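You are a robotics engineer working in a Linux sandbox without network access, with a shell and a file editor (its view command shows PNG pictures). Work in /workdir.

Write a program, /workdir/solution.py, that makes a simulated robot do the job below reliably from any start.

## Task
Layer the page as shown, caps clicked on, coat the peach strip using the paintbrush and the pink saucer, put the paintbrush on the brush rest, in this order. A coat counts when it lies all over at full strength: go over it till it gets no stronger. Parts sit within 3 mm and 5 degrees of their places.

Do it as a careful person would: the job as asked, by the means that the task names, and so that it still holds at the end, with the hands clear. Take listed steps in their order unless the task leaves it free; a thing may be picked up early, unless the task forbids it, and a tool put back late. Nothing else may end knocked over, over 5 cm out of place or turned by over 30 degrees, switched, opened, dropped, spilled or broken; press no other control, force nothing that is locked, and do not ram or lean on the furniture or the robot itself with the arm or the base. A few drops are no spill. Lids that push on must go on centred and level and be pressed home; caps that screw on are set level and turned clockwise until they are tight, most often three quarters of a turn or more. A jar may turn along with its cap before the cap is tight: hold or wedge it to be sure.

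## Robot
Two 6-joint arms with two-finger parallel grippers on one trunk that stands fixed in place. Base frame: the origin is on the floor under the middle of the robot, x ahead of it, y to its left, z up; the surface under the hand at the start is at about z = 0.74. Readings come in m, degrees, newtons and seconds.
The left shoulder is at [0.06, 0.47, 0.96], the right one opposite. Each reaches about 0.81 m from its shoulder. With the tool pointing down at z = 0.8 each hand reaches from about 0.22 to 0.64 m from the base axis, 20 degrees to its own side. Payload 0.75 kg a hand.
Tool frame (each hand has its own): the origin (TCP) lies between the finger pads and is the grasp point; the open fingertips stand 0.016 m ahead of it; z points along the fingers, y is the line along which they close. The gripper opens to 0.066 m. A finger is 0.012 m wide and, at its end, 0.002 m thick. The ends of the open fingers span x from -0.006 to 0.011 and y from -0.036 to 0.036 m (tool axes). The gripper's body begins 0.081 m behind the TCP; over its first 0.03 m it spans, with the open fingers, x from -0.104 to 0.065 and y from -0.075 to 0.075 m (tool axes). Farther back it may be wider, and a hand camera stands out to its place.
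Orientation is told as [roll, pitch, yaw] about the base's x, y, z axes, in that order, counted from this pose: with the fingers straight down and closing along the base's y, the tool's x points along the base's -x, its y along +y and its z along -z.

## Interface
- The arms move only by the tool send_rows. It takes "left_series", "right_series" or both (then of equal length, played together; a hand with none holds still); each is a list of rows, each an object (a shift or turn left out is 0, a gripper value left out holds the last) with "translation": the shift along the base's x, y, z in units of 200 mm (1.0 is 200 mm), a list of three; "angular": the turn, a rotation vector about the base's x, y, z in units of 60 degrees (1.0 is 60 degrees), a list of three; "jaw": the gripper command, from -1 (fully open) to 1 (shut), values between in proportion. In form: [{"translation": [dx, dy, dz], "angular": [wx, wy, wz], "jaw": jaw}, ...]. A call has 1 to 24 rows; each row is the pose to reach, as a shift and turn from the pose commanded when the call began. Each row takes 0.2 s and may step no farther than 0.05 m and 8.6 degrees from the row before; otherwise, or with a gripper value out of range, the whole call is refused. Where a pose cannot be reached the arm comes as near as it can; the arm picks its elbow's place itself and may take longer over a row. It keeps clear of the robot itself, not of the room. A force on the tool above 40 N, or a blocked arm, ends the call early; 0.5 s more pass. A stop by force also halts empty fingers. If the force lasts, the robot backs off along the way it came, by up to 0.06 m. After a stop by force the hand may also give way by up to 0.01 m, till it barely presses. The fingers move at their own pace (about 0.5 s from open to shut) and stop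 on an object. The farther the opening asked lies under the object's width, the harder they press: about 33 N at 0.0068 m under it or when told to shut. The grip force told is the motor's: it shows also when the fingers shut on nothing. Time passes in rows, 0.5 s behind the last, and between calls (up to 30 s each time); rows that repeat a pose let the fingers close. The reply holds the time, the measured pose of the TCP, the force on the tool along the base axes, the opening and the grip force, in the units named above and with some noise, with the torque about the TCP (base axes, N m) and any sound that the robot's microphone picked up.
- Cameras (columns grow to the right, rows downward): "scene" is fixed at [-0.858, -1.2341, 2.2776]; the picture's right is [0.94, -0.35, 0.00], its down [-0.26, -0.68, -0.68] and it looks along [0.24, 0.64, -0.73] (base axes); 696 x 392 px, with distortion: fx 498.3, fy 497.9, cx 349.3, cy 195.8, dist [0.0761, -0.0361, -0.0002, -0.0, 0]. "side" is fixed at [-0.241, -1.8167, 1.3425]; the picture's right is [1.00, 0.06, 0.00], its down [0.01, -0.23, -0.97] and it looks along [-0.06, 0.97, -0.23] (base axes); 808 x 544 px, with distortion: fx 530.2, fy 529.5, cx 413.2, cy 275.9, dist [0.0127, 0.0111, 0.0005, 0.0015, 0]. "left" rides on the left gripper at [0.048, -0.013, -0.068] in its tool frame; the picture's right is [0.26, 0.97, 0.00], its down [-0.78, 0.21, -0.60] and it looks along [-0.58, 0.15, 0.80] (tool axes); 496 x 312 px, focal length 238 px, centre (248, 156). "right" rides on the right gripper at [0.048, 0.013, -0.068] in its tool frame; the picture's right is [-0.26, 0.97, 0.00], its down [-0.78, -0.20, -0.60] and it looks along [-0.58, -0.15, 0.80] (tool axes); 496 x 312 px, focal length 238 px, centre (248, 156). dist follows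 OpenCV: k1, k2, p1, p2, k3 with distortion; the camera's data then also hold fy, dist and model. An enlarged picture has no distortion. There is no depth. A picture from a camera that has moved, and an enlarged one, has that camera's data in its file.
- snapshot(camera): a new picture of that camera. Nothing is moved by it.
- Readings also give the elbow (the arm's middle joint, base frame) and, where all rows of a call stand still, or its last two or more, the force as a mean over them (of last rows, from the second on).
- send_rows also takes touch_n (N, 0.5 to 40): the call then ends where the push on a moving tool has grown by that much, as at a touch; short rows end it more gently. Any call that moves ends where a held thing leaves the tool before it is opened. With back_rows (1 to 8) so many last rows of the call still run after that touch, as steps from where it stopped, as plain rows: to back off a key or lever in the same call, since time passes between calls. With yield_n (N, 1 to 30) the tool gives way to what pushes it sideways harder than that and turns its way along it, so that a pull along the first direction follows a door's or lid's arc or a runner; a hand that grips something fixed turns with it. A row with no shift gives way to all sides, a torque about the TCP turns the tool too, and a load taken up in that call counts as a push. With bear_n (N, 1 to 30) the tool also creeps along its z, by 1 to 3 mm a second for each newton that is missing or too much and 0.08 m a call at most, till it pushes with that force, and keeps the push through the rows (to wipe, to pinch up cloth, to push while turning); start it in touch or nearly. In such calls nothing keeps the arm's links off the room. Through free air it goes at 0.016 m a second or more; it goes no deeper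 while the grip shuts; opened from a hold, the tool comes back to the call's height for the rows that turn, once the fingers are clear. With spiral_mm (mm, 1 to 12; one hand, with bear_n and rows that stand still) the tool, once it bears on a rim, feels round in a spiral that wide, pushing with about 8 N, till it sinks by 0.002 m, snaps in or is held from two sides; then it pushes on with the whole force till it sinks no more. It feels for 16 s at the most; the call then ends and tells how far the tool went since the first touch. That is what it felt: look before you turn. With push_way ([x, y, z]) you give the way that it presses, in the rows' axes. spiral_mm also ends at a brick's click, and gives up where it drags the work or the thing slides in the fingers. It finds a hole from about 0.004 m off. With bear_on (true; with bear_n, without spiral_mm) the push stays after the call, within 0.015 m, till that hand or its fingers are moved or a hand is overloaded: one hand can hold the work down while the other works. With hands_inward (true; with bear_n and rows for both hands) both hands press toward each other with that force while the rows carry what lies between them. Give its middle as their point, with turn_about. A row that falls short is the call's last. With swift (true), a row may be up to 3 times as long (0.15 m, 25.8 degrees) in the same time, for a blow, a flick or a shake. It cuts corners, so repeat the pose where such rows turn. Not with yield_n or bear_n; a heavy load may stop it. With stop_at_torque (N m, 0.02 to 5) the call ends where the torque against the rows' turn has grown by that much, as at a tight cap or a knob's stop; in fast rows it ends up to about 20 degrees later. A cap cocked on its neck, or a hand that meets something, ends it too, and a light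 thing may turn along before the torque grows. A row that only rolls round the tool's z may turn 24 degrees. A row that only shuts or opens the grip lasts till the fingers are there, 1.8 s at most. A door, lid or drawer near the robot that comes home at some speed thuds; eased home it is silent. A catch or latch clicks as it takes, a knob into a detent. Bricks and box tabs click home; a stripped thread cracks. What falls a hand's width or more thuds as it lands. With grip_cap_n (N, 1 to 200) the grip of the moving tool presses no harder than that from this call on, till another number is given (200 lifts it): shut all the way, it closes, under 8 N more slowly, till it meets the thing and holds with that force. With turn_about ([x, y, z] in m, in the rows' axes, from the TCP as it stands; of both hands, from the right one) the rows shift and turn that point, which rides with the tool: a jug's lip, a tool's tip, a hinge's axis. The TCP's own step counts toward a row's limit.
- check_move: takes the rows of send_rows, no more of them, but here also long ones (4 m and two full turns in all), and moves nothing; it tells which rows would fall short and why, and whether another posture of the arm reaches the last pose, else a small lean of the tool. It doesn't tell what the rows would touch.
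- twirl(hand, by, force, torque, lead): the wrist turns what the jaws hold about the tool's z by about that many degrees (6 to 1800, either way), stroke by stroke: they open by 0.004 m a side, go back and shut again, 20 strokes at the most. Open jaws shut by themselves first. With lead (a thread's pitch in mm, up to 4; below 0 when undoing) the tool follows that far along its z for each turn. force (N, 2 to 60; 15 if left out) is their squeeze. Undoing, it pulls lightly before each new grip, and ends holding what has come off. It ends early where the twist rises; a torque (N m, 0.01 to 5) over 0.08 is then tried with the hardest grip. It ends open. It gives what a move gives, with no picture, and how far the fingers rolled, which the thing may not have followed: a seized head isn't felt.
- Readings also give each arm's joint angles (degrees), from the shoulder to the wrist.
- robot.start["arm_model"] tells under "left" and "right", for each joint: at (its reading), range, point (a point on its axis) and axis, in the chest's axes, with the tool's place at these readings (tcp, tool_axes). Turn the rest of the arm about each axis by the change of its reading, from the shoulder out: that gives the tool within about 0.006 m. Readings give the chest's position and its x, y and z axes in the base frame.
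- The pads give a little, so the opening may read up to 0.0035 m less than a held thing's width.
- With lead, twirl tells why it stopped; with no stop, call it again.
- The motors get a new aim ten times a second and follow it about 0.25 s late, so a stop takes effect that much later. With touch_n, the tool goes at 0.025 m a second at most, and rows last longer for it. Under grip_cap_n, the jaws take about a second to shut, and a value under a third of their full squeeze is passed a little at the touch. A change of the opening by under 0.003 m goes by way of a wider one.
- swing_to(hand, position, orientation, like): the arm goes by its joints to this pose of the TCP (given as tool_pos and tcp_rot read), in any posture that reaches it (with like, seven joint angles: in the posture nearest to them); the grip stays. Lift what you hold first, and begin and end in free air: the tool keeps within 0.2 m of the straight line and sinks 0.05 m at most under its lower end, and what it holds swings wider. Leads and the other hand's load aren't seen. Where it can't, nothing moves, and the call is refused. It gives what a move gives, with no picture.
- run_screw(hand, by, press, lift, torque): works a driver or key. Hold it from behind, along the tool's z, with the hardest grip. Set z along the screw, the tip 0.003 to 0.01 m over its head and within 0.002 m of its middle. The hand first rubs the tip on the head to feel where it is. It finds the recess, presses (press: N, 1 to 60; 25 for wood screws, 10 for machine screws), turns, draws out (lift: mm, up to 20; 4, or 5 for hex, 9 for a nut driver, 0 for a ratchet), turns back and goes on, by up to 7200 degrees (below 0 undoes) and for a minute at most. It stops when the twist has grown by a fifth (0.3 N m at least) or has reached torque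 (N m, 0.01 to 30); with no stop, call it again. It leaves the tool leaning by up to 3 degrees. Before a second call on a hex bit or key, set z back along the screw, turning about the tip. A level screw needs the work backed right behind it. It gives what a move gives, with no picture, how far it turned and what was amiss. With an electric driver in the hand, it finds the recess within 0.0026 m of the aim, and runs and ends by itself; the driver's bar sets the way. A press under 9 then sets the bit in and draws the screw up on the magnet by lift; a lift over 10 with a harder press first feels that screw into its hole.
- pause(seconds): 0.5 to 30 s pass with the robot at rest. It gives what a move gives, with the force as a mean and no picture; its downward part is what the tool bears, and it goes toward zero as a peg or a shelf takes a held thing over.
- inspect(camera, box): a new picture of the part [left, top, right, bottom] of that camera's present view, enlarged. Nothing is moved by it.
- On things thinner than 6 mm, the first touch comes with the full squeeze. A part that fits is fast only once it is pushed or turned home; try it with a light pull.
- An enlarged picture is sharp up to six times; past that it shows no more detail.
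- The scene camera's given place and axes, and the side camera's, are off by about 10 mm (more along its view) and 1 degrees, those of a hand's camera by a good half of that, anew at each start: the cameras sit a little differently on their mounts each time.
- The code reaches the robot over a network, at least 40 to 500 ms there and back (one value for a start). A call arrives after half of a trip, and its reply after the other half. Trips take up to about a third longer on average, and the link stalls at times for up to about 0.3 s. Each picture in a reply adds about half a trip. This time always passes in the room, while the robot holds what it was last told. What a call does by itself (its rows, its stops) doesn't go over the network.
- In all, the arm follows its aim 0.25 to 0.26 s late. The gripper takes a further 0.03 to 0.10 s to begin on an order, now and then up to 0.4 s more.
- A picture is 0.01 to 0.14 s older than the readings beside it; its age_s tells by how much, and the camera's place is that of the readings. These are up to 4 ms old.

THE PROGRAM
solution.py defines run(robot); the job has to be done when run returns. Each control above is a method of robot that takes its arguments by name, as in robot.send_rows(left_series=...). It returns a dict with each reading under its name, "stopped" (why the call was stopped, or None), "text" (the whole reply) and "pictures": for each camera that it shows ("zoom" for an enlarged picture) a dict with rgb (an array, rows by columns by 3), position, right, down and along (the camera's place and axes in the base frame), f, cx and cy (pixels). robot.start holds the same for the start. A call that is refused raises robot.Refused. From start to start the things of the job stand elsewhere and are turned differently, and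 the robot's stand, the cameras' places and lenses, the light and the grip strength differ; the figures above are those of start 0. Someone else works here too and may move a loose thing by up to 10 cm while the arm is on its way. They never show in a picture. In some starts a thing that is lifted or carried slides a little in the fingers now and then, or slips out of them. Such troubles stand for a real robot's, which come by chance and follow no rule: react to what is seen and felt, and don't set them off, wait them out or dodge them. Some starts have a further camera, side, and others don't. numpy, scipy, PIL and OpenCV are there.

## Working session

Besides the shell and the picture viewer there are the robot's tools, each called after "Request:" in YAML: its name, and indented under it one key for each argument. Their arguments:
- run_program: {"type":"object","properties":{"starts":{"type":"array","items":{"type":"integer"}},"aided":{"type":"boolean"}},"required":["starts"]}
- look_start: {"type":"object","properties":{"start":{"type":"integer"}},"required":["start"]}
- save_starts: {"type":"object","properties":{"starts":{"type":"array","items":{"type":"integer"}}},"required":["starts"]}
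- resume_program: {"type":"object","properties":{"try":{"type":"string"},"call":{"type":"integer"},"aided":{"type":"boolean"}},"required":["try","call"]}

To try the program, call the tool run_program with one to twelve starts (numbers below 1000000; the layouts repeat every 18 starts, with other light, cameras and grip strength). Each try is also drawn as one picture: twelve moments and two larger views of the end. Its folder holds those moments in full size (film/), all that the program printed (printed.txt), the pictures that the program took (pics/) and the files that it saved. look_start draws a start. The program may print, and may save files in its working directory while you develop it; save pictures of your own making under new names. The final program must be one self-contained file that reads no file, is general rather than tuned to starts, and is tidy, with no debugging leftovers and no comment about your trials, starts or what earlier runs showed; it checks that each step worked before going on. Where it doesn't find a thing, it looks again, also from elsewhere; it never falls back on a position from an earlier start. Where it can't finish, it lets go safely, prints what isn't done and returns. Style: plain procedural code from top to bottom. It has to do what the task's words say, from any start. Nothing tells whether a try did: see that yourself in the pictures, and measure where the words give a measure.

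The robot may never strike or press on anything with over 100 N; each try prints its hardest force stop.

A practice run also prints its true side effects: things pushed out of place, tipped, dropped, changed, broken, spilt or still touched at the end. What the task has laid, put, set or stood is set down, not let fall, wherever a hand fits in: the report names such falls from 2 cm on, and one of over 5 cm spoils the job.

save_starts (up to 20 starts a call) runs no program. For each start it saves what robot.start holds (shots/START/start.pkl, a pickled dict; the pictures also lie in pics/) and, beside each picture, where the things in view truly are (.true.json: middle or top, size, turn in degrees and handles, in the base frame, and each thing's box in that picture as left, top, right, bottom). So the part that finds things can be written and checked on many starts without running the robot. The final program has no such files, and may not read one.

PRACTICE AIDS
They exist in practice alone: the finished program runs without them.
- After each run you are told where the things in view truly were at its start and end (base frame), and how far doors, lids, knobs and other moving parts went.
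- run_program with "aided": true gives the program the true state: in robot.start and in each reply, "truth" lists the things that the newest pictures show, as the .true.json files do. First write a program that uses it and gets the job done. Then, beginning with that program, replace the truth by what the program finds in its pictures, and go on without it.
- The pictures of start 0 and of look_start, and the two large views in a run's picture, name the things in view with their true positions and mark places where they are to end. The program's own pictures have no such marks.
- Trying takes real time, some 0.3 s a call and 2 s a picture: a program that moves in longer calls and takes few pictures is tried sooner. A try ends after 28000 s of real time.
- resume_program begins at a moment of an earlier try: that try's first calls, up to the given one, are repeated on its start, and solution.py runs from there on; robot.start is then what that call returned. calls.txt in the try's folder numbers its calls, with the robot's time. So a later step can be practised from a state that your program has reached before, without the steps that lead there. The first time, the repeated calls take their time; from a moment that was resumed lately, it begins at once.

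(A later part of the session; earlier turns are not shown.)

```bash
cd /workdir && ls src dev && wc -l src/* && grep -v "fit_aslant\|sight" runs/079_start71/log.txt | cut -c1-220 | head -80
```

```text
dev:
an0.py
an1.py
an10.py
an2.py
an3.py
an4.py
an5.py
an6.py
an7.py
an8.py
an9.py
base0.py
cal0.pkl
cal0x.pkl
cand.txt
dtools.py
e1.py
e10.py
e11.py
e2.py
e3.py
e4.py
e5.py
e6.py
e60.py
e61.py
e62.py
e63.py
e64.py
e7.py
e70.py
e71.py
e72.py
e73.py
e8.py
e9.py
ed.py
hooks.py
lay.py
lg.sh
lib.py
mk.sh
mont.py
plot.py
ptools.py
src_v1
src_v2
src_v3
src_v4
src_v5
src_v6
src_v7
src_v8
t1.py
t10.py
t11.py
t12.py
t13.py
t14.py
t15.py
t16.py
t17.py
t18.py
t19.py
t19b.py
t2.py
t20.py
t21.py
t22.py
t23.py
t24.py
t25.py
t26.py
t27.py
t28.py
t29.py
t3.py
t30.py
t31.py
t32.py
t33.py
t34.py
t35.py
t36.py
t37.py
t38.py
t39.py
t4.py
t40.py
t41.py
t42.py
t42f.py
t43.py
t44.py
t45.py
t46.py
t47.py
t48.py
t49.py
t5.py
t50.py
t51.py
t52.py
t53.py
t54.py
t55.py
t56.py
t57.py
t58.py
t59.py
t6.py
t60.py
t61.py
t62.py
t63.py
t64.py
t7.py
t8.py
t9.py
tour.py
truth18.pkl
truthb.py
v.py
v2.py
x1.py
x10.py
x11.py
x12.py
x13.py
x14.py
x15.py
x16.py
x17.py
x18.py
x19.py
x2.py
x20.py
x21.py
x22.py
x23.py
x24.py
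x25.py
x25b.py
x26.py
x27.py
x28.py
x29.py
x3.py
x30.py
x4.py
x5.py
x6.py
x7.py
x8.py
x9.py
xd.py
xdx.py
xe.py
xex.py
xf.py
xr.py
xrx.py
xv.py
xvx.py

src:
10_geometry.py
15_things.py
20_arm.py
30_vision.py
40_calibration.py
50_find.py
60_handling.py
70_strips.py
80_caps.py
85_brush.py
87_paint.py
90_job.py
  113 src/10_geometry.py
  136 src/15_things.py
  267 src/20_arm.py
  208 src/30_vision.py
  132 src/40_calibration.py
  243 src/50_find.py
  144 src/60_handling.py
  128 src/70_strips.py
  178 src/80_caps.py
  125 src/85_brush.py
  187 src/87_paint.py
   61 src/90_job.py
 1922 total
[143] STEP lay_layer [1] t=260
[143] DRAW left [  9 286  16] yaw -90 pitch 39 score 9.45
[145] SETBACK the black strip has moved
[152] FIND black True [  9 286  16] 0 24
[152] DRAW left [  9 286  16] yaw -90 pitch 39 score 9.45
[154] SETBACK the black strip has moved
[161] FIND black True [  9 286  17] 0 26
[161] DRAW left [  9 286  17] yaw -90 pitch 39 score 9.45
[163] SETBACK the black strip has moved
[170] FIND black True [  9 286  17] 0 28
[170] DRAW left [  9 286  17] yaw -90 pitch 39 score 9.46
[172] SETBACK the black strip has moved
[179] FIND black True [  9 286  17] 0 28
[179] DRAW left [  9 286  17] yaw -90 pitch 39 score 9.46
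[181] SETBACK the black strip has moved
[188] FIND black True [  9 286  17] 0 28
[188] DRAW left [  9 286  17] yaw -90 pitch 39 score 9.45
[190] SETBACK the black strip has moved
[197] FIND black True [  9 286  17] 0 29
[197] DRAW left [  9 286  17] yaw -90 pitch 39 score 9.46
[199] SETBACK the black strip has moved
[206] FIND black True [  9 286  17] 0 29
[206] DRAW left [  9 286  17] yaw -90 pitch 39 score 9.46
[208] SETBACK the black strip has moved
[208] TROUBLE the black strip has moved
Stopped: the black strip has moved. Not done: laying the black layer; laying the peach layer; capping post 1; capping post 2; capping post 3; capping post 4; capping post 5; capping post 6; checking the page; coating the
```

```bash
cd /workdir && cat src/10_geometry* src/15_things* src/20_arm*
```

```text
"""Layer the journal page, cap its posts, coat the peach strip and lay the brush on its rest.

Places are kept in the board's frame: its origin lies on the table under the middle of the page,
x runs along the strips, away from the robot, and z up. Each arm finds this frame, and the errors
of its own joints and camera, by fitting known outlines to the pictures of its hand camera.
"""
import re
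from itertools import product

import cv2
import numpy as np
from scipy.ndimage import map_coordinates, maximum_filter1d, uniform_filter1d
from scipy.spatial.transform import Rotation

MM = 0.001
DEG = np.pi / 180
UP = np.array([0.0, 0.0, 1.0])


class Record:
    """Named values."""

    def __init__(self, **values):
        vars(self).update(values)


class Trouble(Exception):
    """A step can't be done."""


class Setback(Exception):
    """A step has gone wrong and is to be begun again."""


world = Record()


# ---------------------------------------------------------------- geometry

def rx(a):
    return np.array([[1, 0, 0], [0, np.cos(a), -np.sin(a)], [0, np.sin(a), np.cos(a)]])


def ry(a):
    return np.array([[np.cos(a), 0, np.sin(a)], [0, 1, 0], [-np.sin(a), 0, np.cos(a)]])


def rz(a):
    return np.array([[np.cos(a), -np.sin(a), 0], [np.sin(a), np.cos(a), 0], [0, 0, 1]])


def turn(vector):
    return cv2.Rodrigues(np.array(vector, float))[0]


def turn_vector(rotation):
    return Rotation.from_matrix(rotation).as_rotvec()


def pose(place=(0, 0, 0), rotation=np.eye(3)):
    result = np.eye(4)
    result[:3, :3], result[:3, 3] = rotation, place
    return result


def inverse(frame):
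    return np.linalg.inv(frame)


def carry(frame, points):
    return np.asarray(points) @ frame[:3, :3].T + frame[:3, 3]


def shifted(frame, by):
    return pose(frame[:3, 3] + by, frame[:3, :3])


def nudge(six):
    return pose(six[:3], turn(six[3:]))


def difference(a, b):
    """The shift and turn from pose a to pose b, in a's axes."""
    step = inverse(a) @ b
    return np.r_[step[:3, 3], turn_vector(step[:3, :3])]


def between(a, b, step, step_turn):
    """Poses on the straight way from a (left out) to b."""
    shift, vector = b[:3, 3] - a[:3, 3], turn_vector(b[:3, :3] @ a[:3, :3].T)
    count = int(max(norm(shift) / step, norm(vector) / step_turn)) + 1
    return [pose(a[:3, 3] + shift * t, turn(vector * t) @ a[:3, :3]) for t in np.arange(1, count + 1) / count]


def norm(vectors):
    return np.linalg.norm(vectors, axis=-1)


def spread(shift_mm, turn_deg):
    """Uncertainty of a pose, as six numbers."""
    return np.r_[np.ones(3) * shift_mm * MM, np.ones(3) * turn_deg * DEG]


def bearing(vector):
    return np.arctan2(vector[1], vector[0])


def tilt(frame):
    return np.arccos(np.clip(frame[2, 2], -1, 1))


def wrap(angle, period=2 * np.pi):
    return (angle + period / 2) % period - period / 2


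# ---------------------------------------------------------------- the things

def block(size, spacing=0.02):
    """Points on the top and bottom of a box that stands on its origin."""
    xs, ys = (np.linspace(-side / 2, side / 2, 2 + int(side / spacing)) for side in size[:2])
    return np.array([(x, y, z) for x in xs for y in ys for z in (0, size[2])])


def turned(profile, sides=24):
    """Points of a round thing, from pairs of radius and height in mm."""
    angles = np.arange(sides) * 2 * np.pi / sides
    return np.array([(r * np.cos(a), r * np.sin(a), z) for r, z in profile for a in angles]) * MM


def rod(sections):
    """Points of a thing along x, from its sections: place, half width and half height in mm."""
    angles = np.arange(12) * np.pi / 6
    return np.array([(x, wide * np.cos(a), high * np.sin(a)) for x, wide, high in sections for a in angles]) * MM


def body(kind, frame, points, **more):
    return Record(kind=kind, pose=frame, points=points, lost=False, **more)


BOARD_TOP, PAGE_TOP, LAYER = 0.009, 0.021, 0.004
POST_X, POST_Y, POST_FREE = 0.086, 0.040, 0.008
STRIP_LENGTH, ASLANT = 0.2, 13 * DEG
STRIP_WIDTH = {"blue": 0.056, "black": 0.036, "peach": 0.058}
STRIP_WARMTH = {"blue": (-2, -0.15), "black": (-0.25, 0.15), "peach": (0.03, 0.6)}
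WIDTH = {"cap": 0.014, "brush": 0.0105, **STRIP_WIDTH}
NAMES = {"brush": "paintbrush", "saucer": "saucer", "cap": "cap", **{kind: kind + " strip" for kind in STRIP_WIDTH}}
SUPPLY = (("blue", -0.15), ("blue", 0.225), ("black", 0.305), ("black", 0.375), ("peach", 0.138))
LAYERS = (("blue", (-POST_Y, POST_Y)), ("black", (-POST_Y, POST_Y)), ("peach", (0.0,)))
POSTS = ((1, 1, 2), (1, -1, 2), (-1, 1, 2), (-1, -1, 2), (1, 0, 3), (-1, 0, 3))
CAP = turned(((6.8, -6), (6.8, 4.5), (6, 5.4), (4, 6.2), (1, 6.6)))
HANDLE = rod([(x, r, r) for x, r in ((-96, 3.5), (-80, 4.4), (-60, 5.3), (-40, 5.9), (-20, 6.3), (0, 6.5), (20, 6.4), (45, 5.7))])
FERRULE = rod(((58, 5.8, 5), (82, 9.4, 2.9), (95.5, 10.5, 2.3)))
BRISTLES = rod(((96, 10.5, 2.2), (105, 11.7, 2.2), (118, 11.8, 0.5)))
BRUSH = np.vstack([HANDLE, FERRULE, BRISTLES])
BRUSH_TIP = np.array([0.118, 0, 0])
ON_REST, ON_SUPPORTS = pose([-0.024, -0.235, 0.030]), pose([-0.008, SUPPLY[0][1], 0.0265])
SAUCER = turned(((34, -6), (40, 6.5)))
POOL = turned(((33.6, 2.7),), 36)
PARTS = {"brush": (("handle", HANDLE), ("ferrule", FERRULE), ("bristles", BRISTLES)), "saucer": (("paint", POOL),)}
LEAFLET_FOOT, LEAFLET_SLOPE, LEAFLET_SIDE, LEAFLET_TOP = 0.18, 2.0, 0.36, 0.28

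FINGER_TIP = np.array([[-1.2, 0, 16], [-1.2, 2, 16], [8.4, 0, 16], [8.4, 1.6, 16]]) * MM
FINGER_WAIST = np.array([[-11.4, 2.8, -12], [-11.4, 12, -12], [13.9, 2.8, -12], [13.9, 14.1, -12]]) * MM
FINGER_ROOT = np.array([[-21, 4, -36], [-21, 24, -36], [19.5, 4, -36], [19.5, 25, -36],
                        [-28, 4, -56], [-28, 27, -56], [26, 4, -56], [26, 27, -56]]) * MM
PAD_MIDDLE = 3.6 * MM
HAND_BODY = np.vstack([block((0.169, 0.15, 0.03)) + [-0.0195, 0, -0.111], block((0.13, 0.11, 0.06)) + [0, 0, -0.2],
                       block((0.02, 0.05, 0.02)) + [0.048, 0, -0.081]])

CELL, CORNER, CELLS = 0.002, np.array([-0.5, -0.9]), np.array([550, 900])
ROOMS = np.array([0, 2, 4, 6, 10, 14]) * MM


def lay_out_board():
    world.board = body("board", pose(), block((0.3, 0.84, BOARD_TOP), 0.08))
    world.page = body("page", pose([0, -0.0015, PAGE_TOP]), block((0.21, 0.143, 0), 0.05))
    world.strips = [body(kind, pose([0, y, PAGE_TOP]), block((STRIP_LENGTH, STRIP_WIDTH[kind], LAYER), 0.012))
                    for kind, y in SUPPLY]
    world.posts = [body("post", pose([x * POST_X, y * POST_Y, PAGE_TOP + layers * LAYER]),
                        turned(((2.5, -4), (2.5, 4.5), (1, 7.6)), 12), cap=None) for x, y, layers in POSTS]
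    boxes = [((0, 0), (0.214, 0.149, PAGE_TOP))]
    boxes += [(np.multiply(corner, place), size) for corner in product((-1, 1), (-1, 1))
              for place, size in (((0.088, 0.078), (0.027, 0.009, 0.017)), ((0.111, 0.056), (0.009, 0.027, 0.017)))]
    boxes += [((x, y), (0.01, STRIP_WIDTH[kind] - 0.02, PAGE_TOP)) for kind, y in SUPPLY for x in (-0.052, 0.052)]
    boxes += [((x, ON_REST[1, 3] + y), (0.011, wide, high)) for x in (-0.07, 0.02)
              for y, wide, high in ((0, 0.04, 0.025), (-0.016, 0.008, 0.033), (0.016, 0.008, 0.033))]
    world.fixtures = [body("block", pose([x, y, 0]), block(size, 1)) for (x, y), size in boxes]
    world.caps, world.brush, world.saucer = [], body("brush", ON_REST, BRUSH), body("saucer", ON_REST, SAUCER)
    world.brush.lost = world.saucer.lost = True


def things():
    known = [world.board, *world.fixtures, *world.posts, *world.strips, *world.caps, world.brush, world.saucer]
    return [thing for thing in known if not thing.lost]


def solids(*without):
    return [thing for thing in things() if thing.kind in ("board", "block", *STRIP_WIDTH) and thing not in without]


def finger_points(width, side, *parts):
    return (np.vstack(parts) + [0, width / 2, 0]) * [1, side, 1]


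def hand_points(width):
    """Points all over the hand; those far from the fingertips stand out by a margin."""
    sections = np.vstack([np.linspace(FINGER_TIP, FINGER_WAIST, 9), np.linspace(FINGER_WAIST, FINGER_ROOT[:4], 4)[1:],
                          FINGER_ROOT[None, 4:]])
    finger = np.concatenate([sections, (sections[:, :2] + sections[:, 2:]) / 2], axis=1).reshape(-1, 3)
    return np.vstack([finger_points(width, -1, finger), finger_points(width, 1, finger), HAND_BODY + [0, 0, 4 * MM]])


def cells(points):
    return np.clip(np.round((np.asarray(points)[..., :2] - CORNER) / CELL), 0, CELLS - 1).astype(np.int32)


def relief(*without, more=()):
    """Maps of how high things stand over the table, with the things widened by each of ROOMS."""
    parts = []
    for thing in [*things(), *more]:
        if thing not in without:
            points, plan = carry(thing.pose, thing.points), thing.points[:, :2]
            aslant = thing.kind in STRIP_WIDTH and tilt(thing.pose) > DEG
            xs = np.unique(plan[:, 0]) if aslant or thing.kind == "brush" else (-1, 1)
            ys = np.unique(plan[:, 1]) if aslant else (-1, 1)
            parts += [points[((plan >= low) & (plan <= high)).all(1)]
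                      for low, high in zip(product(xs[:-1], ys[:-1]), product(xs[1:], ys[1:]))]
    heights = np.zeros(CELLS, np.float32)
    for part in sorted(parts, key=lambda part: part[:, 2].max()):
        cv2.fillConvexPoly(heights, cv2.convexHull(cells(part)[:, ::-1].copy()), float(part[:, 2].max()))
    xs, ys = (CORNER[i] + CELL * np.arange(CELLS[i]) for i in (0, 1))
    leaflet = np.outer(np.clip((xs - LEAFLET_FOOT) * LEAFLET_SLOPE, 0, LEAFLET_TOP), abs(ys) < LEAFLET_SIDE)
    heights = np.maximum(heights, leaflet, dtype=np.float32)
    discs = [cv2.getStructuringElement(cv2.MORPH_ELLIPSE, (2 * round(r / CELL) + 1,) * 2) for r in ROOMS]
    return np.array([cv2.dilate(heights, disc) for disc in discs])


def height_at(heights, points):
    at = cells(points)
    return heights[..., at[..., 0], at[..., 1]]


def height_over(heights, points):
    return points[..., 2] - height_at(heights, points)


def room(heights, points):
    """How far these points could shift sideways without meeting anything; negative where they already do."""
    return ROOMS[(height_over(heights, points) > 0).all(-1)].max(initial=-1)

# ---------------------------------------------------------------- the arms

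TABLE_HEIGHT = 0.74
DOWN = np.diag([-1.0, 1.0, -1.0])
FLANGE = np.array([[0.0, 0, 1], [0, 1, 0], [-1, 0, 0]])
UPPER_ARM, FOREARM, HAND = np.hypot(0.3, 0.06), 0.3, 0.1998
LONGEST = 0.597
ELBOW_BEND = np.arctan2(0.06, 0.3)
JOINT_LOW = np.array([-170, -98, 15, -160, 14, -168]) * DEG
JOINT_HIGH = np.array([170, 69, 170, 160, 120, 168]) * DEG
FRICTION = np.array([0.14, 0.8, 0.3, 0.15, 0.2, 0.2]) * DEG
AT_REST = np.array([0, 0.4, 0, 0, 0, 0])
STIFFNESS = np.array([55, 240, 260, 45, 100, 10])
WIDEST = 0.066
HEADROOM, LOOSE_HEIGHT, HOVER = 0.012, 0.036, 0.035
TRUNK_FRONT, TRUNK_TOP = 0.18, 0.835
HEIGHT_WEIGHT = 0.55
TOUCH = 9


def hand_pose(place, yaw=0.0, pitch=0.0):
    """Fingers down, closing across the heading yaw, and leaning toward that heading by pitch."""
    return pose(place, rz(yaw) @ ry(-pitch) @ DOWN)


def forward(side, q):
    """The tool's pose as seen from the shoulder."""
    base = rz(side * q[0])
    forearm = base @ ry(q[1] + q[2] - np.pi / 2)
    tool = forearm @ rx(side * q[3]) @ ry(q[4]) @ rx(side * q[5]) @ FLANGE
    return pose(base @ ry(q[1]) @ [0.06, 0, 0.3] + forearm[:, 0] * FOREARM + tool[:, 2] * HAND, tool)


def backward(side, tool):
    """Joint angles for a pose as seen from the shoulder; out of reach, the elbow comes out straight."""
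    wrist = tool[:3, 3] - HAND * tool[:3, 2]
    bend = np.arccos(np.clip((wrist @ wrist - UPPER_ARM ** 2 - FOREARM ** 2) / (2 * UPPER_ARM * FOREARM), -1, 1))
    swing = np.arctan2(wrist[1], wrist[0])
    lean = np.arctan2(np.hypot(*wrist[:2]), wrist[2]) - ELBOW_BEND
    lean -= np.arctan2(FOREARM * np.sin(bend), UPPER_ARM + FOREARM * np.cos(bend))
    rest = (rz(swing) @ ry(lean + bend + ELBOW_BEND - np.pi / 2)).T @ tool[:3, :3] @ FLANGE.T
    return np.array([side * swing, lean, bend + ELBOW_BEND, side * np.arctan2(rest[1, 0], -rest[2, 0]),
                     np.arccos(np.clip(rest[0, 0], -1, 1)), side * np.arctan2(rest[0, 1], rest[0, 2])])


def levers(side, q):
    """How the tool shifts and turns with each joint; one row to a joint."""
    tool = forward(side, q)
    moved = [forward(side, q + step) for step in np.eye(6) * 1e-4]
    return np.array([np.r_[m[:3, 3] - tool[:3, 3], turn_vector(m[:3, :3] @ tool[:3, :3].T)] for m in moved]) / 1e-4


def make_arm(name, side):
    along = np.array([-0.5762, -0.153 * side, 0.8029])
    right = np.array([-0.2561 * side, 0.9667, -0.0015])
    axes = Rotation.from_matrix(np.array([right, np.cross(along, right), along]).T).as_matrix()
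    told_mount = pose([0.0475, 0.0128 * side, -0.0679 - 0.0003 * side], axes)
    base = np.array([0.06, -0.47 * side, 0.96])
    return Record(name=name, side=side, base=base, told_mount=told_mount, mount=told_mount,
                  offsets=np.zeros(6), shoulder=base - TABLE_HEIGHT * UP, sightings=[], command=None,
                  seen_mount=None, jaw=WIDEST, focal=238.0, held=None, grip=None)


def told_pose(arm):
    angles = world.reply[arm.name + "_tcp_rot"]
    return pose(world.reply[arm.name + "_tool_pos"], Rotation.from_euler("xyz", angles, degrees=True).as_matrix() @ DOWN)


def told_joints(arm):
    return backward(arm.side, shifted(told_pose(arm), -arm.base))


def tool_at(arm, q):
    """Where the tool truly is at these joint readings."""
    return shifted(forward(arm.side, q + arm.offsets), arm.shoulder)


def joints_for(arm, tool):
    return backward(arm.side, shifted(tool, -arm.shoulder)) - arm.offsets


def where(arm):
    return tool_at(arm, told_joints(arm))


def opening(arm):
    return world.reply[arm.name + "_gripper_width"]


def push(arm):
    """The upward force on the tool."""
    return world.reply[arm.name + "_ft_force"][2]


def note(reply):
    """Keep the newest readings, and all sounds in their order."""
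    world.reply = reply
    world.sounds += re.findall(r"\w+", " ".join(re.findall(r"^heard: (.*)", reply["text"], re.MULTILINE)))


def slack(arm, tool):
    """How far the joints are from their limits at this pose; negative where it can't be reached."""
    q = joints_for(arm, tool)
    wrist = norm(tool[:3, 3] - HAND * tool[:3, 2] - arm.shoulder)
    spare = min((q - JOINT_LOW).min(), (JOINT_HIGH - q).min(), (LONGEST - wrist) * 10)
    if spare > 0:
        hand = carry(shifted(forward(arm.side, q), arm.base), HAND_BODY)
        spare = min(spare, 15 * np.maximum(hand[:, 0] - TRUNK_FRONT, hand[:, 2] - TRUNK_TOP).min())
    return spare


def command_for(arm, q, way=0):
    """The command that brings the joints to q against their sag and their friction, moving that way."""
    upper, fore = np.sin(q[1] + ELBOW_BEND), np.sin(q[1] + q[2])
    sag = np.array([0, -0.6 * upper - 0.85 * fore, -0.5 * fore, 0, -0.15, 0]) * DEG
    return shifted(forward(arm.side, q + sag + way * FRICTION), arm.base)


def swing(arm, q):
    """Go to these joint readings by an absolute move, after which the command is known exactly."""
    arm.command = command_for(arm, q)
    angles = Rotation.from_matrix(arm.command[:3, :3] @ DOWN).as_euler("xyz", degrees=True)
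    try:
        note(world.robot.swing_to(hand=arm.name, position=arm.command[:3, 3].tolist(), orientation=angles.tolist(),
                                  like=np.insert(q / DEG, 2, 0).tolist()))
    except world.robot.Refused:
        arm.command = told_pose(arm)


def send(arm, commands, **options):
    """Play these commands as rows. A row that the arm falls short of is passed over."""
    shortfalls = 0
    while commands:
        rows = []
        for command in commands:
            rows += between(rows[-1] if rows else arm.command, command, 0.048, 8.3 * DEG)
        series = [{"translation": ((row[:3, 3] - arm.command[:3, 3]) / 0.2).tolist(),
                   "angular": (turn_vector(row[:3, :3] @ arm.command[:3, :3].T) / (60 * DEG)).tolist(),
                   "jaw": 1 - 2 * arm.jaw / WIDEST} for row in rows[:24]]
        note(world.robot.send_rows(**{arm.name + "_series": series}, **options))
        stopped, short = world.reply["stopped"], re.search(r"out of reach.*?rows? (\d+)", world.reply["text"])
        arm.command, commands = rows[len(series) - 1], rows[int(short[1]) if short else 24:]
        if stopped or short:
            swing(arm, told_joints(arm))
        if arm.held and opening(arm) < WIDTH[arm.held.kind] - 0.007:
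            arm.held.pose, arm.held.lost, arm.held = where(arm) @ inverse(arm.grip), True, None
            raise Setback("something has slipped from the fingers")
        shortfalls += bool(short)
        if stopped or shortfalls > 6:
            raise Setback(stopped or "the arm falls short")


def follow(arm, path, **options):
    """Run through these joint readings, one to a row, and come to rest at the last."""
    commands, last, way = [], told_joints(arm), np.zeros(6)
    for q in path:
        way = np.where(abs(q - last) > 0.02 * DEG, np.sign(q - last), way)
        commands.append(command_for(arm, q, way))
        last = q
    send(arm, commands + [commands[-1], command_for(arm, last, AT_REST)], **options)


def move(arm, *goals, step=0.03, **options):
    """Move the tool through these poses along straight lines."""
    path, last = [], where(arm)
    for goal in goals:
        path += [joints_for(arm, tool) for tool in between(last, goal, step, 6 * DEG)]
        last = goal
    follow(arm, path, **options)


def laden_hand(arm):
    """Points all over the hand and what it holds, in the tool's frame."""
    points = hand_points(max(arm.jaw, opening(arm)))
    return np.vstack([points, carry(inverse(arm.grip), arm.held.points)]) if arm.held else points


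def travel(arm, goal, step=0.035):
    """Go to goal just above all that stands in the way, turning the joints evenly."""
    heights, points = relief(arm.held)[-1].clip(LOOSE_HEIGHT) * bool(arm.sightings), laden_hand(arm)

    def lift(tool):
        return max(0, HEADROOM - height_over(heights, carry(tool, points)).min())

    start = where(arm)
    first, last = (joints_for(arm, within_reach(arm, shifted(end, lift(end) * UP))) for end in (start, goal))
    count = int(abs(last - first) @ [0.8, 0.8, 0.6, 0.4, 0.4, 0.2] / 0.008) + 2
    tools = [tool_at(arm, q) for q in np.linspace(first, last, count)]
    lifts = uniform_filter1d(maximum_filter1d([lift(tool) for tool in tools], 13), 7)
    tools = [within_reach(arm, shifted(tool, by * UP)) for tool, by in zip(tools, lifts)]
    path = between(start, tools[0], step, 6 * DEG) + tools[:1] * int(tools[0][2, 3] > start[2, 3] + 5 * MM)
    for tool in tools[1:-1]:
        gap = difference(path[-1], tool)
        if norm(gap[:3]) > 0.8 * step or norm(gap[3:]) > 6 * DEG:
            path.append(tool)
    path += tools[-1:] * int(tools[-1][2, 3] > goal[2, 3] + 5 * MM) + tools[-1:] + between(tools[-1], goal, step, 6 * DEG)
    follow(arm, [joints_for(arm, tool) for tool in path])


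def within_reach(arm, tool):
    """The pose, drawn toward the shoulder if the arm is too short for it."""
    wrist = tool[:3, 3] - HAND * tool[:3, 2] - arm.shoulder
    most = np.sqrt(max(LONGEST ** 2 - wrist[2] ** 2, 0.01))
    return shifted(tool, wrist * [1, 1, 0] * min(0, most / norm(wrist[:2]) - 1))


def park(arm):
    rest = hand_pose(arm.shoulder + [0.24, 0.02 * arm.side, 0.02])
    if norm(where(arm)[:3, 3] - rest[:3, 3]) > 0.03:
        travel(arm, rest)


def make_way(arm):
    """Send the other arm home, unless it watches this one paint."""
    if arm.held is not world.brush:
        park(world.left if arm is world.right else world.right)


def off_by(arm, goal, points):
    """How far these points of the tool are from their places, sideways or (counting less) in height."""
    gaps = carry(goal, points) - carry(where(arm), points)
    return max(norm(gaps[:, :2]).max(), abs(gaps[:, 2]).max() * HEIGHT_WEIGHT)


def settle(arm, goal, within=0.8 * MM, points=((0, 0, 0),), tries=6):
    """Edge toward goal till these points of the tool are that near. Returns how near they are.

    The joint that lifts the upper arm sticks, so the others do the fine work. A touch ends it.
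    """
    def misses(q):
        tool = tool_at(arm, q)
        return np.r_[((carry(goal, points) - carry(tool, points)) * [1, 1, HEIGHT_WEIGHT]).ravel(), difference(tool, goal)[3:] * 0.03]

    first = None
    for _ in range(tries):
        if off_by(arm, goal, points) < within or push(arm) > TOUCH:
            break
        q = told_joints(arm)
        if abs(joints_for(arm, goal) - q)[1] > 0.6 * DEG:
            move(arm, goal)
            first = None
            continue
        if first is None:
            first, change, way = backward(arm.side, shifted(arm.command, -arm.base)), np.zeros(6), np.zeros(6)
        slopes = np.array([misses(q) - misses(q + step) for step in np.diag([1, 0, 1, 1, 1, 1]) * 1e-4]).T / 1e-4
        step = np.linalg.solve(slopes.T @ slopes + np.eye(6) * 0.03 ** 2, slopes.T @ misses(q))
        moving = abs(step) * norm(slopes.T) > 0.15 * MM
        change += moving * (step + 0.6 * FRICTION * (np.sign(step) - way))
        way = np.where(moving, np.sign(step), way)
        change[1] = -np.clip(change[2] + change[4], -0.6 * DEG, 0.6 * DEG)
        send(arm, [shifted(forward(arm.side, first + change), arm.base)])
    return off_by(arm, goal, points)


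def press(arm, goal, force):
    """Go down to goal and push straight down there with about that force."""
    q = joints_for(arm, goal)
    down = -levers(arm.side, q)[:, 2]
    send(arm, [command_for(arm, q + down * force / STIFFNESS, np.sign(down) * (abs(down) > 0.05))] * 4)


def set_jaw(arm, width, force=None):
    arm.jaw = float(np.clip(width, 0, WIDEST))
    send(arm, [arm.command], **({"grip_cap_n": force} if force else {}))
    return opening(arm)
```

```bash
cd /workdir && cat src/30_vision* src/40_calibration*
```

```text
# ---------------------------------------------------------------- pictures

CUES = {"page": (0, 0, 0.7), "board": (-0.8, -0.8, 1.0), "blue": (-0.8, 0, 0.8), "peach": (0.9, 0, -0.35),
        "black": (0, -0.3, -0.7), "finger": (-0.4, -0.4, -0.2),
        "handle": (0.1, 0, 0.6), "ferrule": (0.1, 0, 0.6), "paint": (0.4, -1.0, 0.6), "bristles": (0.5, -1.0, 0.5)}


def view_of(arm, picture):
    axes = Rotation.from_matrix(np.array([picture["right"], picture["down"], picture["along"]]).T).as_matrix()
    told = pose(picture["position"], axes) @ inverse(arm.told_mount)
    rgb = cv2.GaussianBlur(picture["rgb"].astype(np.float32), (0, 0), 0.7)
    view = Record(arm=arm, rgb=rgb, f=picture["f"], centre=np.array([picture["cx"], picture["cy"]]) - 0.5,
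                  q=backward(arm.side, shifted(told, -arm.base)), width=opening(arm), cues={})
    return place_view(view)


def place_view(view):
    """Work out where the camera was, and what its own fingers hide."""
    view.tool = tool_at(view.arm, view.q)
    view.eye = view.tool @ view.arm.mount
    if view.arm.held:
        view.arm.held.pose = view.tool @ inverse(view.arm.grip)
    hidden = np.zeros(view.rgb.shape[:2], np.uint8)
    for side in (-1, 1):
        for parts in ((FINGER_TIP, FINGER_WAIST), (FINGER_WAIST, FINGER_ROOT)):
            fill(hidden, view, carry(view.tool, finger_points(view.width, side, *parts)))
    view.fingers = cv2.dilate(hidden, np.ones((7, 7))) > 0
    return view


def look(arm, at=None, span=0.1):
    """A picture of the hand's camera; with at, one enlarged to show that span around that place."""
    if at is None:
        reply = world.robot.snapshot(camera=arm.name)
    else:
        seen = carry(inverse(where(arm) @ arm.mount), at)
        half = np.clip(arm.focal * span / seen[2], 84, 496) / 2 * np.array([1, 312 / 496])
        middle = np.clip(arm.focal * seen[:2] / seen[2] + [248, 156], half, [496, 312] - half)
        reply = world.robot.inspect(camera=arm.name, box=[int(v) for v in np.r_[middle - half, middle + half]])
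    return view_of(arm, next(iter(reply["pictures"].values())))


def project(view, points):
    seen = carry(inverse(view.eye), points)
    return view.f * seen[..., :2] / np.maximum(seen[..., 2:], MM) + view.centre


def depth(view, points):
    return (np.asarray(points) - view.eye[:3, 3]) @ view.eye[:3, 2]


def in_picture(view, pixels, margin=1):
    return ((pixels >= margin) & (pixels <= np.array(view.rgb.shape[1::-1]) - 1 - margin)).all(-1)


def sample(image, pixels, order=1):
    return map_coordinates(image, [pixels[..., 1], pixels[..., 0]], order=order, mode="nearest")


def fill(mask, view, points):
    points = points[depth(view, points) > 0.008]
    if len(points) > 2:
        cv2.fillConvexPoly(mask, cv2.convexHull(project(view, points).round().astype(np.int32)), 1)
    return mask


def from_above(view, xs, ys, height):
    """The picture spread on a level grid (rows along x), and where it shows that level."""
    grid = np.dstack([*np.meshgrid(xs, ys, indexing="ij"), np.full((len(xs), len(ys)), height)])
    pixels = project(view, grid).astype(np.float32)
    shown = in_picture(view, pixels) & (depth(view, grid) > 0.02) & ~sample(view.fingers, pixels, 0)
    return cv2.remap(view.rgb, pixels[..., 0], pixels[..., 1], cv2.INTER_LINEAR), shown


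def brassiness(rgb):
    return (rgb[..., 1] - rgb[..., 2]) / (rgb[..., 1] + 12)


def warmth(view, points):
    """How much more red than blue these points look, as far as the view shows them."""
    pixels = project(view, points)
    pixels = pixels[in_picture(view, pixels) & ~sample(view.fingers, pixels, 0) & (depth(view, points) > 0.02)]
    return np.log((sample(view.rgb[..., 0], pixels) + 5) / (sample(view.rgb[..., 2], pixels) + 5))


def cue(view, kind):
    """A picture in which things of that kind are brighter than what is around them."""
    if kind not in view.cues:
        if kind in ("handle", "ferrule"):
            view.cues[kind] = 0.7 * view.rgb.min(-1)
        elif kind == "bristles":
            view.cues[kind] = 150 * view.rgb @ np.float32(CUES[kind]) / (view.rgb[..., 1] + 30)
        elif kind in CUES:
            view.cues[kind] = view.rgb @ np.float32(CUES[kind])
        else:
            view.cues[kind] = 100 * brassiness(view.rgb).clip(0.1, 0.52)
    return view.cues[kind]


def outline(view, points, spacing):
    """Points along the silhouette of a convex thing, with their pixels and outward normals."""
    points = points[depth(view, points) > 0.015]
    if len(points) < 4:
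        return np.zeros((0, 3)), np.zeros((0, 2)), np.zeros((0, 2))
    ring = cv2.convexHull(project(view, points).astype(np.float32), returnPoints=False)[:, 0]
    corners = points[np.r_[ring, ring[0]]]
    pixels, depths = project(view, corners), depth(view, corners)
    sides = np.diff(pixels, axis=0)
    run = np.r_[0, np.cumsum(norm(sides))]
    at = np.arange(spacing / 2, run[-1], spacing)
    i = np.searchsorted(run, at) - 1
    t = ((at - run[i]) / norm(sides)[i])[:, None]
    deep = t * depths[i, None] / (t * depths[i, None] + (1 - t) * depths[i + 1, None])
    found = pixels[i] + t * sides[i]
    keep = in_picture(view, found, 3)
    normals = sides[i, ::-1] * [1, -1] / norm(sides)[i, None]
    return (corners[i] + deep * (corners[i + 1] - corners[i]))[keep], found[keep], normals[keep]


def behind(view, points, things):
    """Which of these points lie behind the box around one of the things."""
    hidden = np.zeros(len(points), bool)
    for thing in things:
        into = inverse(thing.pose)
        eye = carry(into, view.eye[:3, 3])
        rays = carry(into, points) - eye + 1e-9
        bounds = np.array([thing.points.min(0) - [MM, MM, 0], thing.points.max(0) + [MM, MM, 0]])
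        cuts = (bounds[:, None] - eye) / rays
        enter, leave = cuts.min(0).max(1), cuts.max(0).min(1)
        hidden |= (enter < leave) & (enter < 1 - 0.7 * MM / norm(rays)) & (leave > 0)
    return hidden


def trace(view, thing, frame, reach, covers):
    """Seek the thing's edges within reach (pixels) of its silhouette at that pose.

    Returns the silhouette's points, the pixels found for them, their normals and all points that were sought.
    """
    points, pixels, normals = outline(view, carry(frame, thing.points), 4)
    if thing.kind == "finger":
        free = carry(inverse(frame), points)[:, 2] > FINGER_WAIST[0, 2] + 2 * MM
    else:
        back = carry(thing.pose @ inverse(frame), points)
        free = ~sample(view.fingers, pixels, 0) & ~behind(view, back, [c for c in covers if c is not thing])
    if thing in world.strips:
        rise = thing.points[:, 2].max() - carry(inverse(frame), points)[:, 2:]
        free &= ((pixels - project(view, points + rise * frame[:3, 2])) * normals).sum(1) < 1
    points, pixels, normals = points[free], pixels[free], normals[free]
    steps = np.arange(-reach - 1, reach + 1.1, 0.5)
    across = sample(cue(view, thing.kind), pixels[:, None] + steps[:, None] * normals[:, None])
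    across = np.maximum.accumulate(across[:, ::-1], axis=1)[:, ::-1]
    if thing.kind not in CUES and reach < 6:
        across = np.minimum(across, across[:, -1:] + 22)
    drop = across[:, :-2] - across[:, 2:]
    best = drop.argmax(1) if len(drop) else np.zeros(0, int)
    i = np.flatnonzero((best > 0) & (best < drop.shape[1] - 1) & (drop.max(1, initial=0) > (4 if thing.kind in CUES else 1.5)))
    if thing.kind == "black" and len(i):
        inside = across[i, np.maximum(best[i] - 3, 0)]
        i = i[inside > np.percentile(inside, 80) - 75]
    before, peak, after = (drop[i, best[i] + k] for k in (-1, 0, 1))
    out = steps[best[i] + 1] + 0.25 * (before - after) / (before - 2 * peak + after - 1e-6)
    return points[i], pixels[i] + out[:, None] * normals[i], normals[i], points


def align(pairs, frame, doubt, reach, covers=()):
    """Move things as one, about frame and within doubt, till their outlines fit; pairs holds (view, thing).

    Returns the move, its information matrix, and the edge points sought and those that fit, with their count and share.
    """
    moved = np.eye(4)
    for reach in [reach] + [r for r in (30, 20, 13, 9, 6, 4, 3, 2) if r <= reach]:
        traces = [(view, *trace(view, thing, moved @ thing.pose, reach, covers)) for view, thing in pairs]
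        traces = [(view, carry(inverse(moved), points), *rest) for view, points, *rest in traces]
        for _ in range(4):
            misses, slopes, now = [], [], moved @ frame
            for view, points, pixels, normals, _ in traces:
                points = carry(moved, points)
                shown = project(view, points)
                inward = -((shown - view.centre) * normals).sum(1, keepdims=True)
                pull = np.hstack([view.f * normals, inward]) / depth(view, points)[:, None]
                pull = pull @ view.eye[:3, :3].T @ now[:3, :3]
                misses.append(((pixels - shown) * normals).sum(1))
                slopes.append(np.hstack([pull, np.cross(carry(inverse(now), points), pull)]))
            misses, slopes = np.concatenate(misses), np.vstack(slopes)
            weights = 1 / (1 + (misses / (0.3 + reach / 6)) ** 2)
            information = slopes.T @ (slopes * weights[:, None])
            step = np.linalg.solve(information + np.diag(doubt ** -2),
                                   slopes.T @ (weights * misses) - difference(frame, now) / doubt ** 2)
            moved = now @ nudge(step) @ inverse(frame)
    fitting = carry(moved, np.vstack([found[1] for found in traces]))[abs(misses) < 1]
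    sought = np.vstack([found[-1] for found in traces])
    return Record(moved=moved, information=information, fitting=fitting, sought=sought,
                  count=len(fitting), share=len(fitting) / max(1, len(sought)))


def locate(views, thing, frame, doubt, reach, about=None):
    """Fit one thing to the views, from that pose on. The result also holds its pose and whether it is seen there."""
    parts = [body(kind, frame, points) for kind, points in PARTS.get(thing.kind, [(thing.kind, thing.points)])]
    pairs = [(view, part) for view in views for part in parts]
    fit = align(pairs, frame if about is None else about, doubt, reach, solids(thing))
    fit.pose, fit.seen = fit.moved @ frame, fit.count > 15 and fit.share > (0.35 if thing is world.right.held is world.brush else 0.45)
    if thing.kind in STRIP_WIDTH and thing not in (world.left.held, world.right.held):
        fitting, sought = (sum(abs(carry(inverse(fit.pose), points)[:, 0]) > STRIP_LENGTH / 2 - 0.3 * MM)
                           for points in (fit.fitting, fit.sought))
        fit.seen = fit.seen and fitting > 0.35 * sought - 3
    return fit

# ---------------------------------------------------------------- calibration

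TOUR = {"left": ((-0.12, 0.36, 0.22, 0, -15), (-0.14, 0.25, 0.20, 0, -10), (-0.13, 0.10, 0.13, 35, 5), (-0.07, 0.14, 0.13, -50, 15),
                 (0.0, 0.04, 0.22, -25, 0), (-0.08, 0.02, 0.12, -45, 30), (-0.14, 0.02, 0.2, -15, -15)),
        "right": ((-0.13, -0.05, 0.22, 10, -12), (-0.13, -0.06, 0.11, -20, 5), (-0.07, -0.07, 0.12, 50, 25),
                  (0.08, -0.12, 0.2, 25, -10), (0.02, -0.26, 0.2, 80, -20), (0.08, -0.38, 0.22, 0, -20),
                  (-0.13, -0.42, 0.22, 0, -20), (-0.17, -0.47, 0.18, 60, -25), (-0.13, -0.24, 0.22, 0, -20))}


def find_board(view):
    """Match the pattern of page and strips to the view. Returns the move from where it was expected."""
    cell = 0.005
    xs, ys = np.arange(-0.4, 0.9, cell), np.arange(-0.9, 0.9, cell)
    top, shown = from_above(view, xs, ys, PAGE_TOP)
    red, green, blue = cv2.split(cv2.blur(top, (3, 3)))
    level = np.median(green[shown]) if shown.any() else 128
    classes = np.dstack([blue - red > 8, (blue > level) & (abs(red - blue) < 0.16 * red),
                         (green < level) & (red > blue) & (red < 1.75 * blue)])
    classes = ((classes - 0.4) * shown[..., None]).astype(np.float32)
    best = (-np.inf, None)
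    for yaw in np.arange(-18, 19, 3) * DEG:
        pattern = np.zeros((110, 190, 3), np.float32)
        layers = [(world.board, (0, 0, 0.4)), (world.page, (0, 1, 0))]
        for thing, weight in layers + [(s, (2 * (s.kind == "blue"), 0, 0)) for s in world.strips]:
            cells = carry(pose(rotation=rz(yaw)) @ thing.pose, thing.points)[:, 1::-1] / cell + [95, 55]
            cv2.fillConvexPoly(pattern, cv2.convexHull(cells.round().astype(np.int32)), weight)
        _, score, _, (column, row) = cv2.minMaxLoc(cv2.matchTemplate(classes, pattern, cv2.TM_CCORR))
        if score > best[0]:
            best = (score, pose([xs[row + 55], ys[column + 95], 0], rz(yaw)))
    return best[1]


def landmarks():
    loose = (world.left.held, world.right.held)
    return [world.board, world.page] + [s for s in world.strips if s.kind != "black" and not s.lost and s not in loose]


def sight(view, reach=6, doubt=spread(3, 1), least=60):
    """Find the camera's true pose from the landmarks, and calibrate the arm anew with it."""
    fit = align([(view, thing) for thing in landmarks()], view.eye, doubt, reach, [world.board, world.page, *world.strips])
    if fit.count < least or fit.share < 0.35:
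        return False
    unsure = np.linalg.inv(fit.information / 4 + np.diag(doubt ** -2))
    view.arm.sightings.append((view.q, inverse(fit.moved) @ view.eye, unsure))
    calibrate(view.arm)
    place_view(view)
    return True


def calibrate(arm):
    """Fit the joints' offsets, the shoulder's place and the camera's mount to all sightings, the newest above all."""
    weights = [np.linalg.inv(np.linalg.cholesky(unsure + np.diag(spread(0.5, 0.12) ** 2)))
               for _, _, unsure in arm.sightings[:-1]]
    weights.append(np.linalg.inv(np.linalg.cholesky(arm.sightings[-1][2] + np.diag(spread(0.15, 0.06) ** 2))))
    height = arm.base[2] - TABLE_HEIGHT

    seen_mount, mount_weight = arm.seen_mount

    def misses(x):
        mount = seen_mount @ nudge(x[9:])
        found = [weight @ difference(eye, shifted(forward(arm.side, q + x[:6]), x[6:9]) @ mount)
                 for (q, eye, _), weight in zip(arm.sightings, weights)]
        return np.r_[np.concatenate(found), x[:6] / (3 * DEG), (x[8] - height) / 0.005, mount_weight @ x[9:]]

    x, trust = np.r_[arm.offsets, arm.shoulder, difference(seen_mount, arm.mount)], np.ones(6 * len(weights) + 13)
    for _ in range(6):
        now = misses(x)
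        slopes = np.array([misses(x + step) - now for step in np.eye(len(x)) * 1e-5]).T / 1e-5
        step = np.linalg.lstsq(slopes * trust[:, None], -now * trust, rcond=None)[0]
        x = x + step
        trust[:-13] = np.repeat((1 + (misses(x)[:-13].reshape(-1, 6) ** 2).sum(1) / 20) ** -0.5, 6)
        if abs(step).max() < 1e-4 and trust.min() > 0.7:
            break
    arm.offsets, arm.shoulder, arm.mount = x[:6], x[6:9], seen_mount @ nudge(x[9:])


def fit_mount(arm, views):
    """Find where the camera sits on the hand from the outlines of the fingers at several openings."""
    best = None
    for shift in np.vstack([np.zeros(3), np.eye(3), -np.eye(3)]) * 8 * MM:
        arm.mount = shifted(arm.told_mount, shift)
        pairs = [(place_view(view), body("finger", view.tool, finger_points(view.width, side, FINGER_TIP, FINGER_WAIST)))
                 for view in views for side in (-1, 1)]
        fit = align(pairs, views[0].eye, spread(8, 0.7), 30)
        if best is None or fit.count > best[0].count:
            best = (fit, inverse(views[0].tool) @ inverse(fit.moved) @ views[0].eye)
        if fit.share > 0.85:
            break
    fit, arm.mount = best
    arm.seen_mount = (arm.mount, np.linalg.cholesky(fit.information + np.diag(spread(8, 0.7) ** -2)).T)
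    return fit.share > 0.7


def find_self(arm, view):
    """A sighting for an arm that isn't calibrated yet."""
    if arm.sightings and sight(view, 13, spread(20, 3), 80):
        return True
    view.eye = inverse(find_board(view)) @ view.eye
    return sight(view, 13, spread(30, 6), 100)


def tour(arm):
    """Views of this arm's half of the table, from several sides."""
    make_way(arm)
    arm.jaw, views = arm.jaw if arm.held else WIDEST, []
    for x, y, z, yaw, pitch in TOUR[arm.name]:
        travel(arm, within_reach(arm, hand_pose([x, y, z], yaw * DEG, pitch * DEG)))
        views.append(look(arm))
        find_self(arm, views[-1])
    return [place_view(view) for view in views]


def calibrate_arm(arm):
    """Find the board and the arm's own errors. Returns the views taken on the way."""
    make_way(arm)
    for ahead, across in ((0.27, 0.42), (0.33, 0.42), (0.27, 0.28), (0.33, 0.55), (0.22, 0.5)):
        travel(arm, hand_pose(arm.shoulder + [ahead, across * arm.side, 0.0]))
        views = []
        for width in (0.012, 0.038, WIDEST):
            set_jaw(arm, width)
            views.append(look(arm))
        if fit_mount(arm, views) and find_self(arm, place_view(views[-1])):
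            break
    else:
        raise Trouble("the %s camera doesn't find the board" % arm.name)
    views = views[-1:] + tour(arm)
    if len(arm.sightings) < 4:
        raise Trouble("the %s camera loses sight of the board" % arm.name)
    page = carry(world.page.pose, 0.8 * world.page.points)
    arm.white = np.median(np.concatenate([warmth(place_view(view), page) for view in views]))
    return views
```

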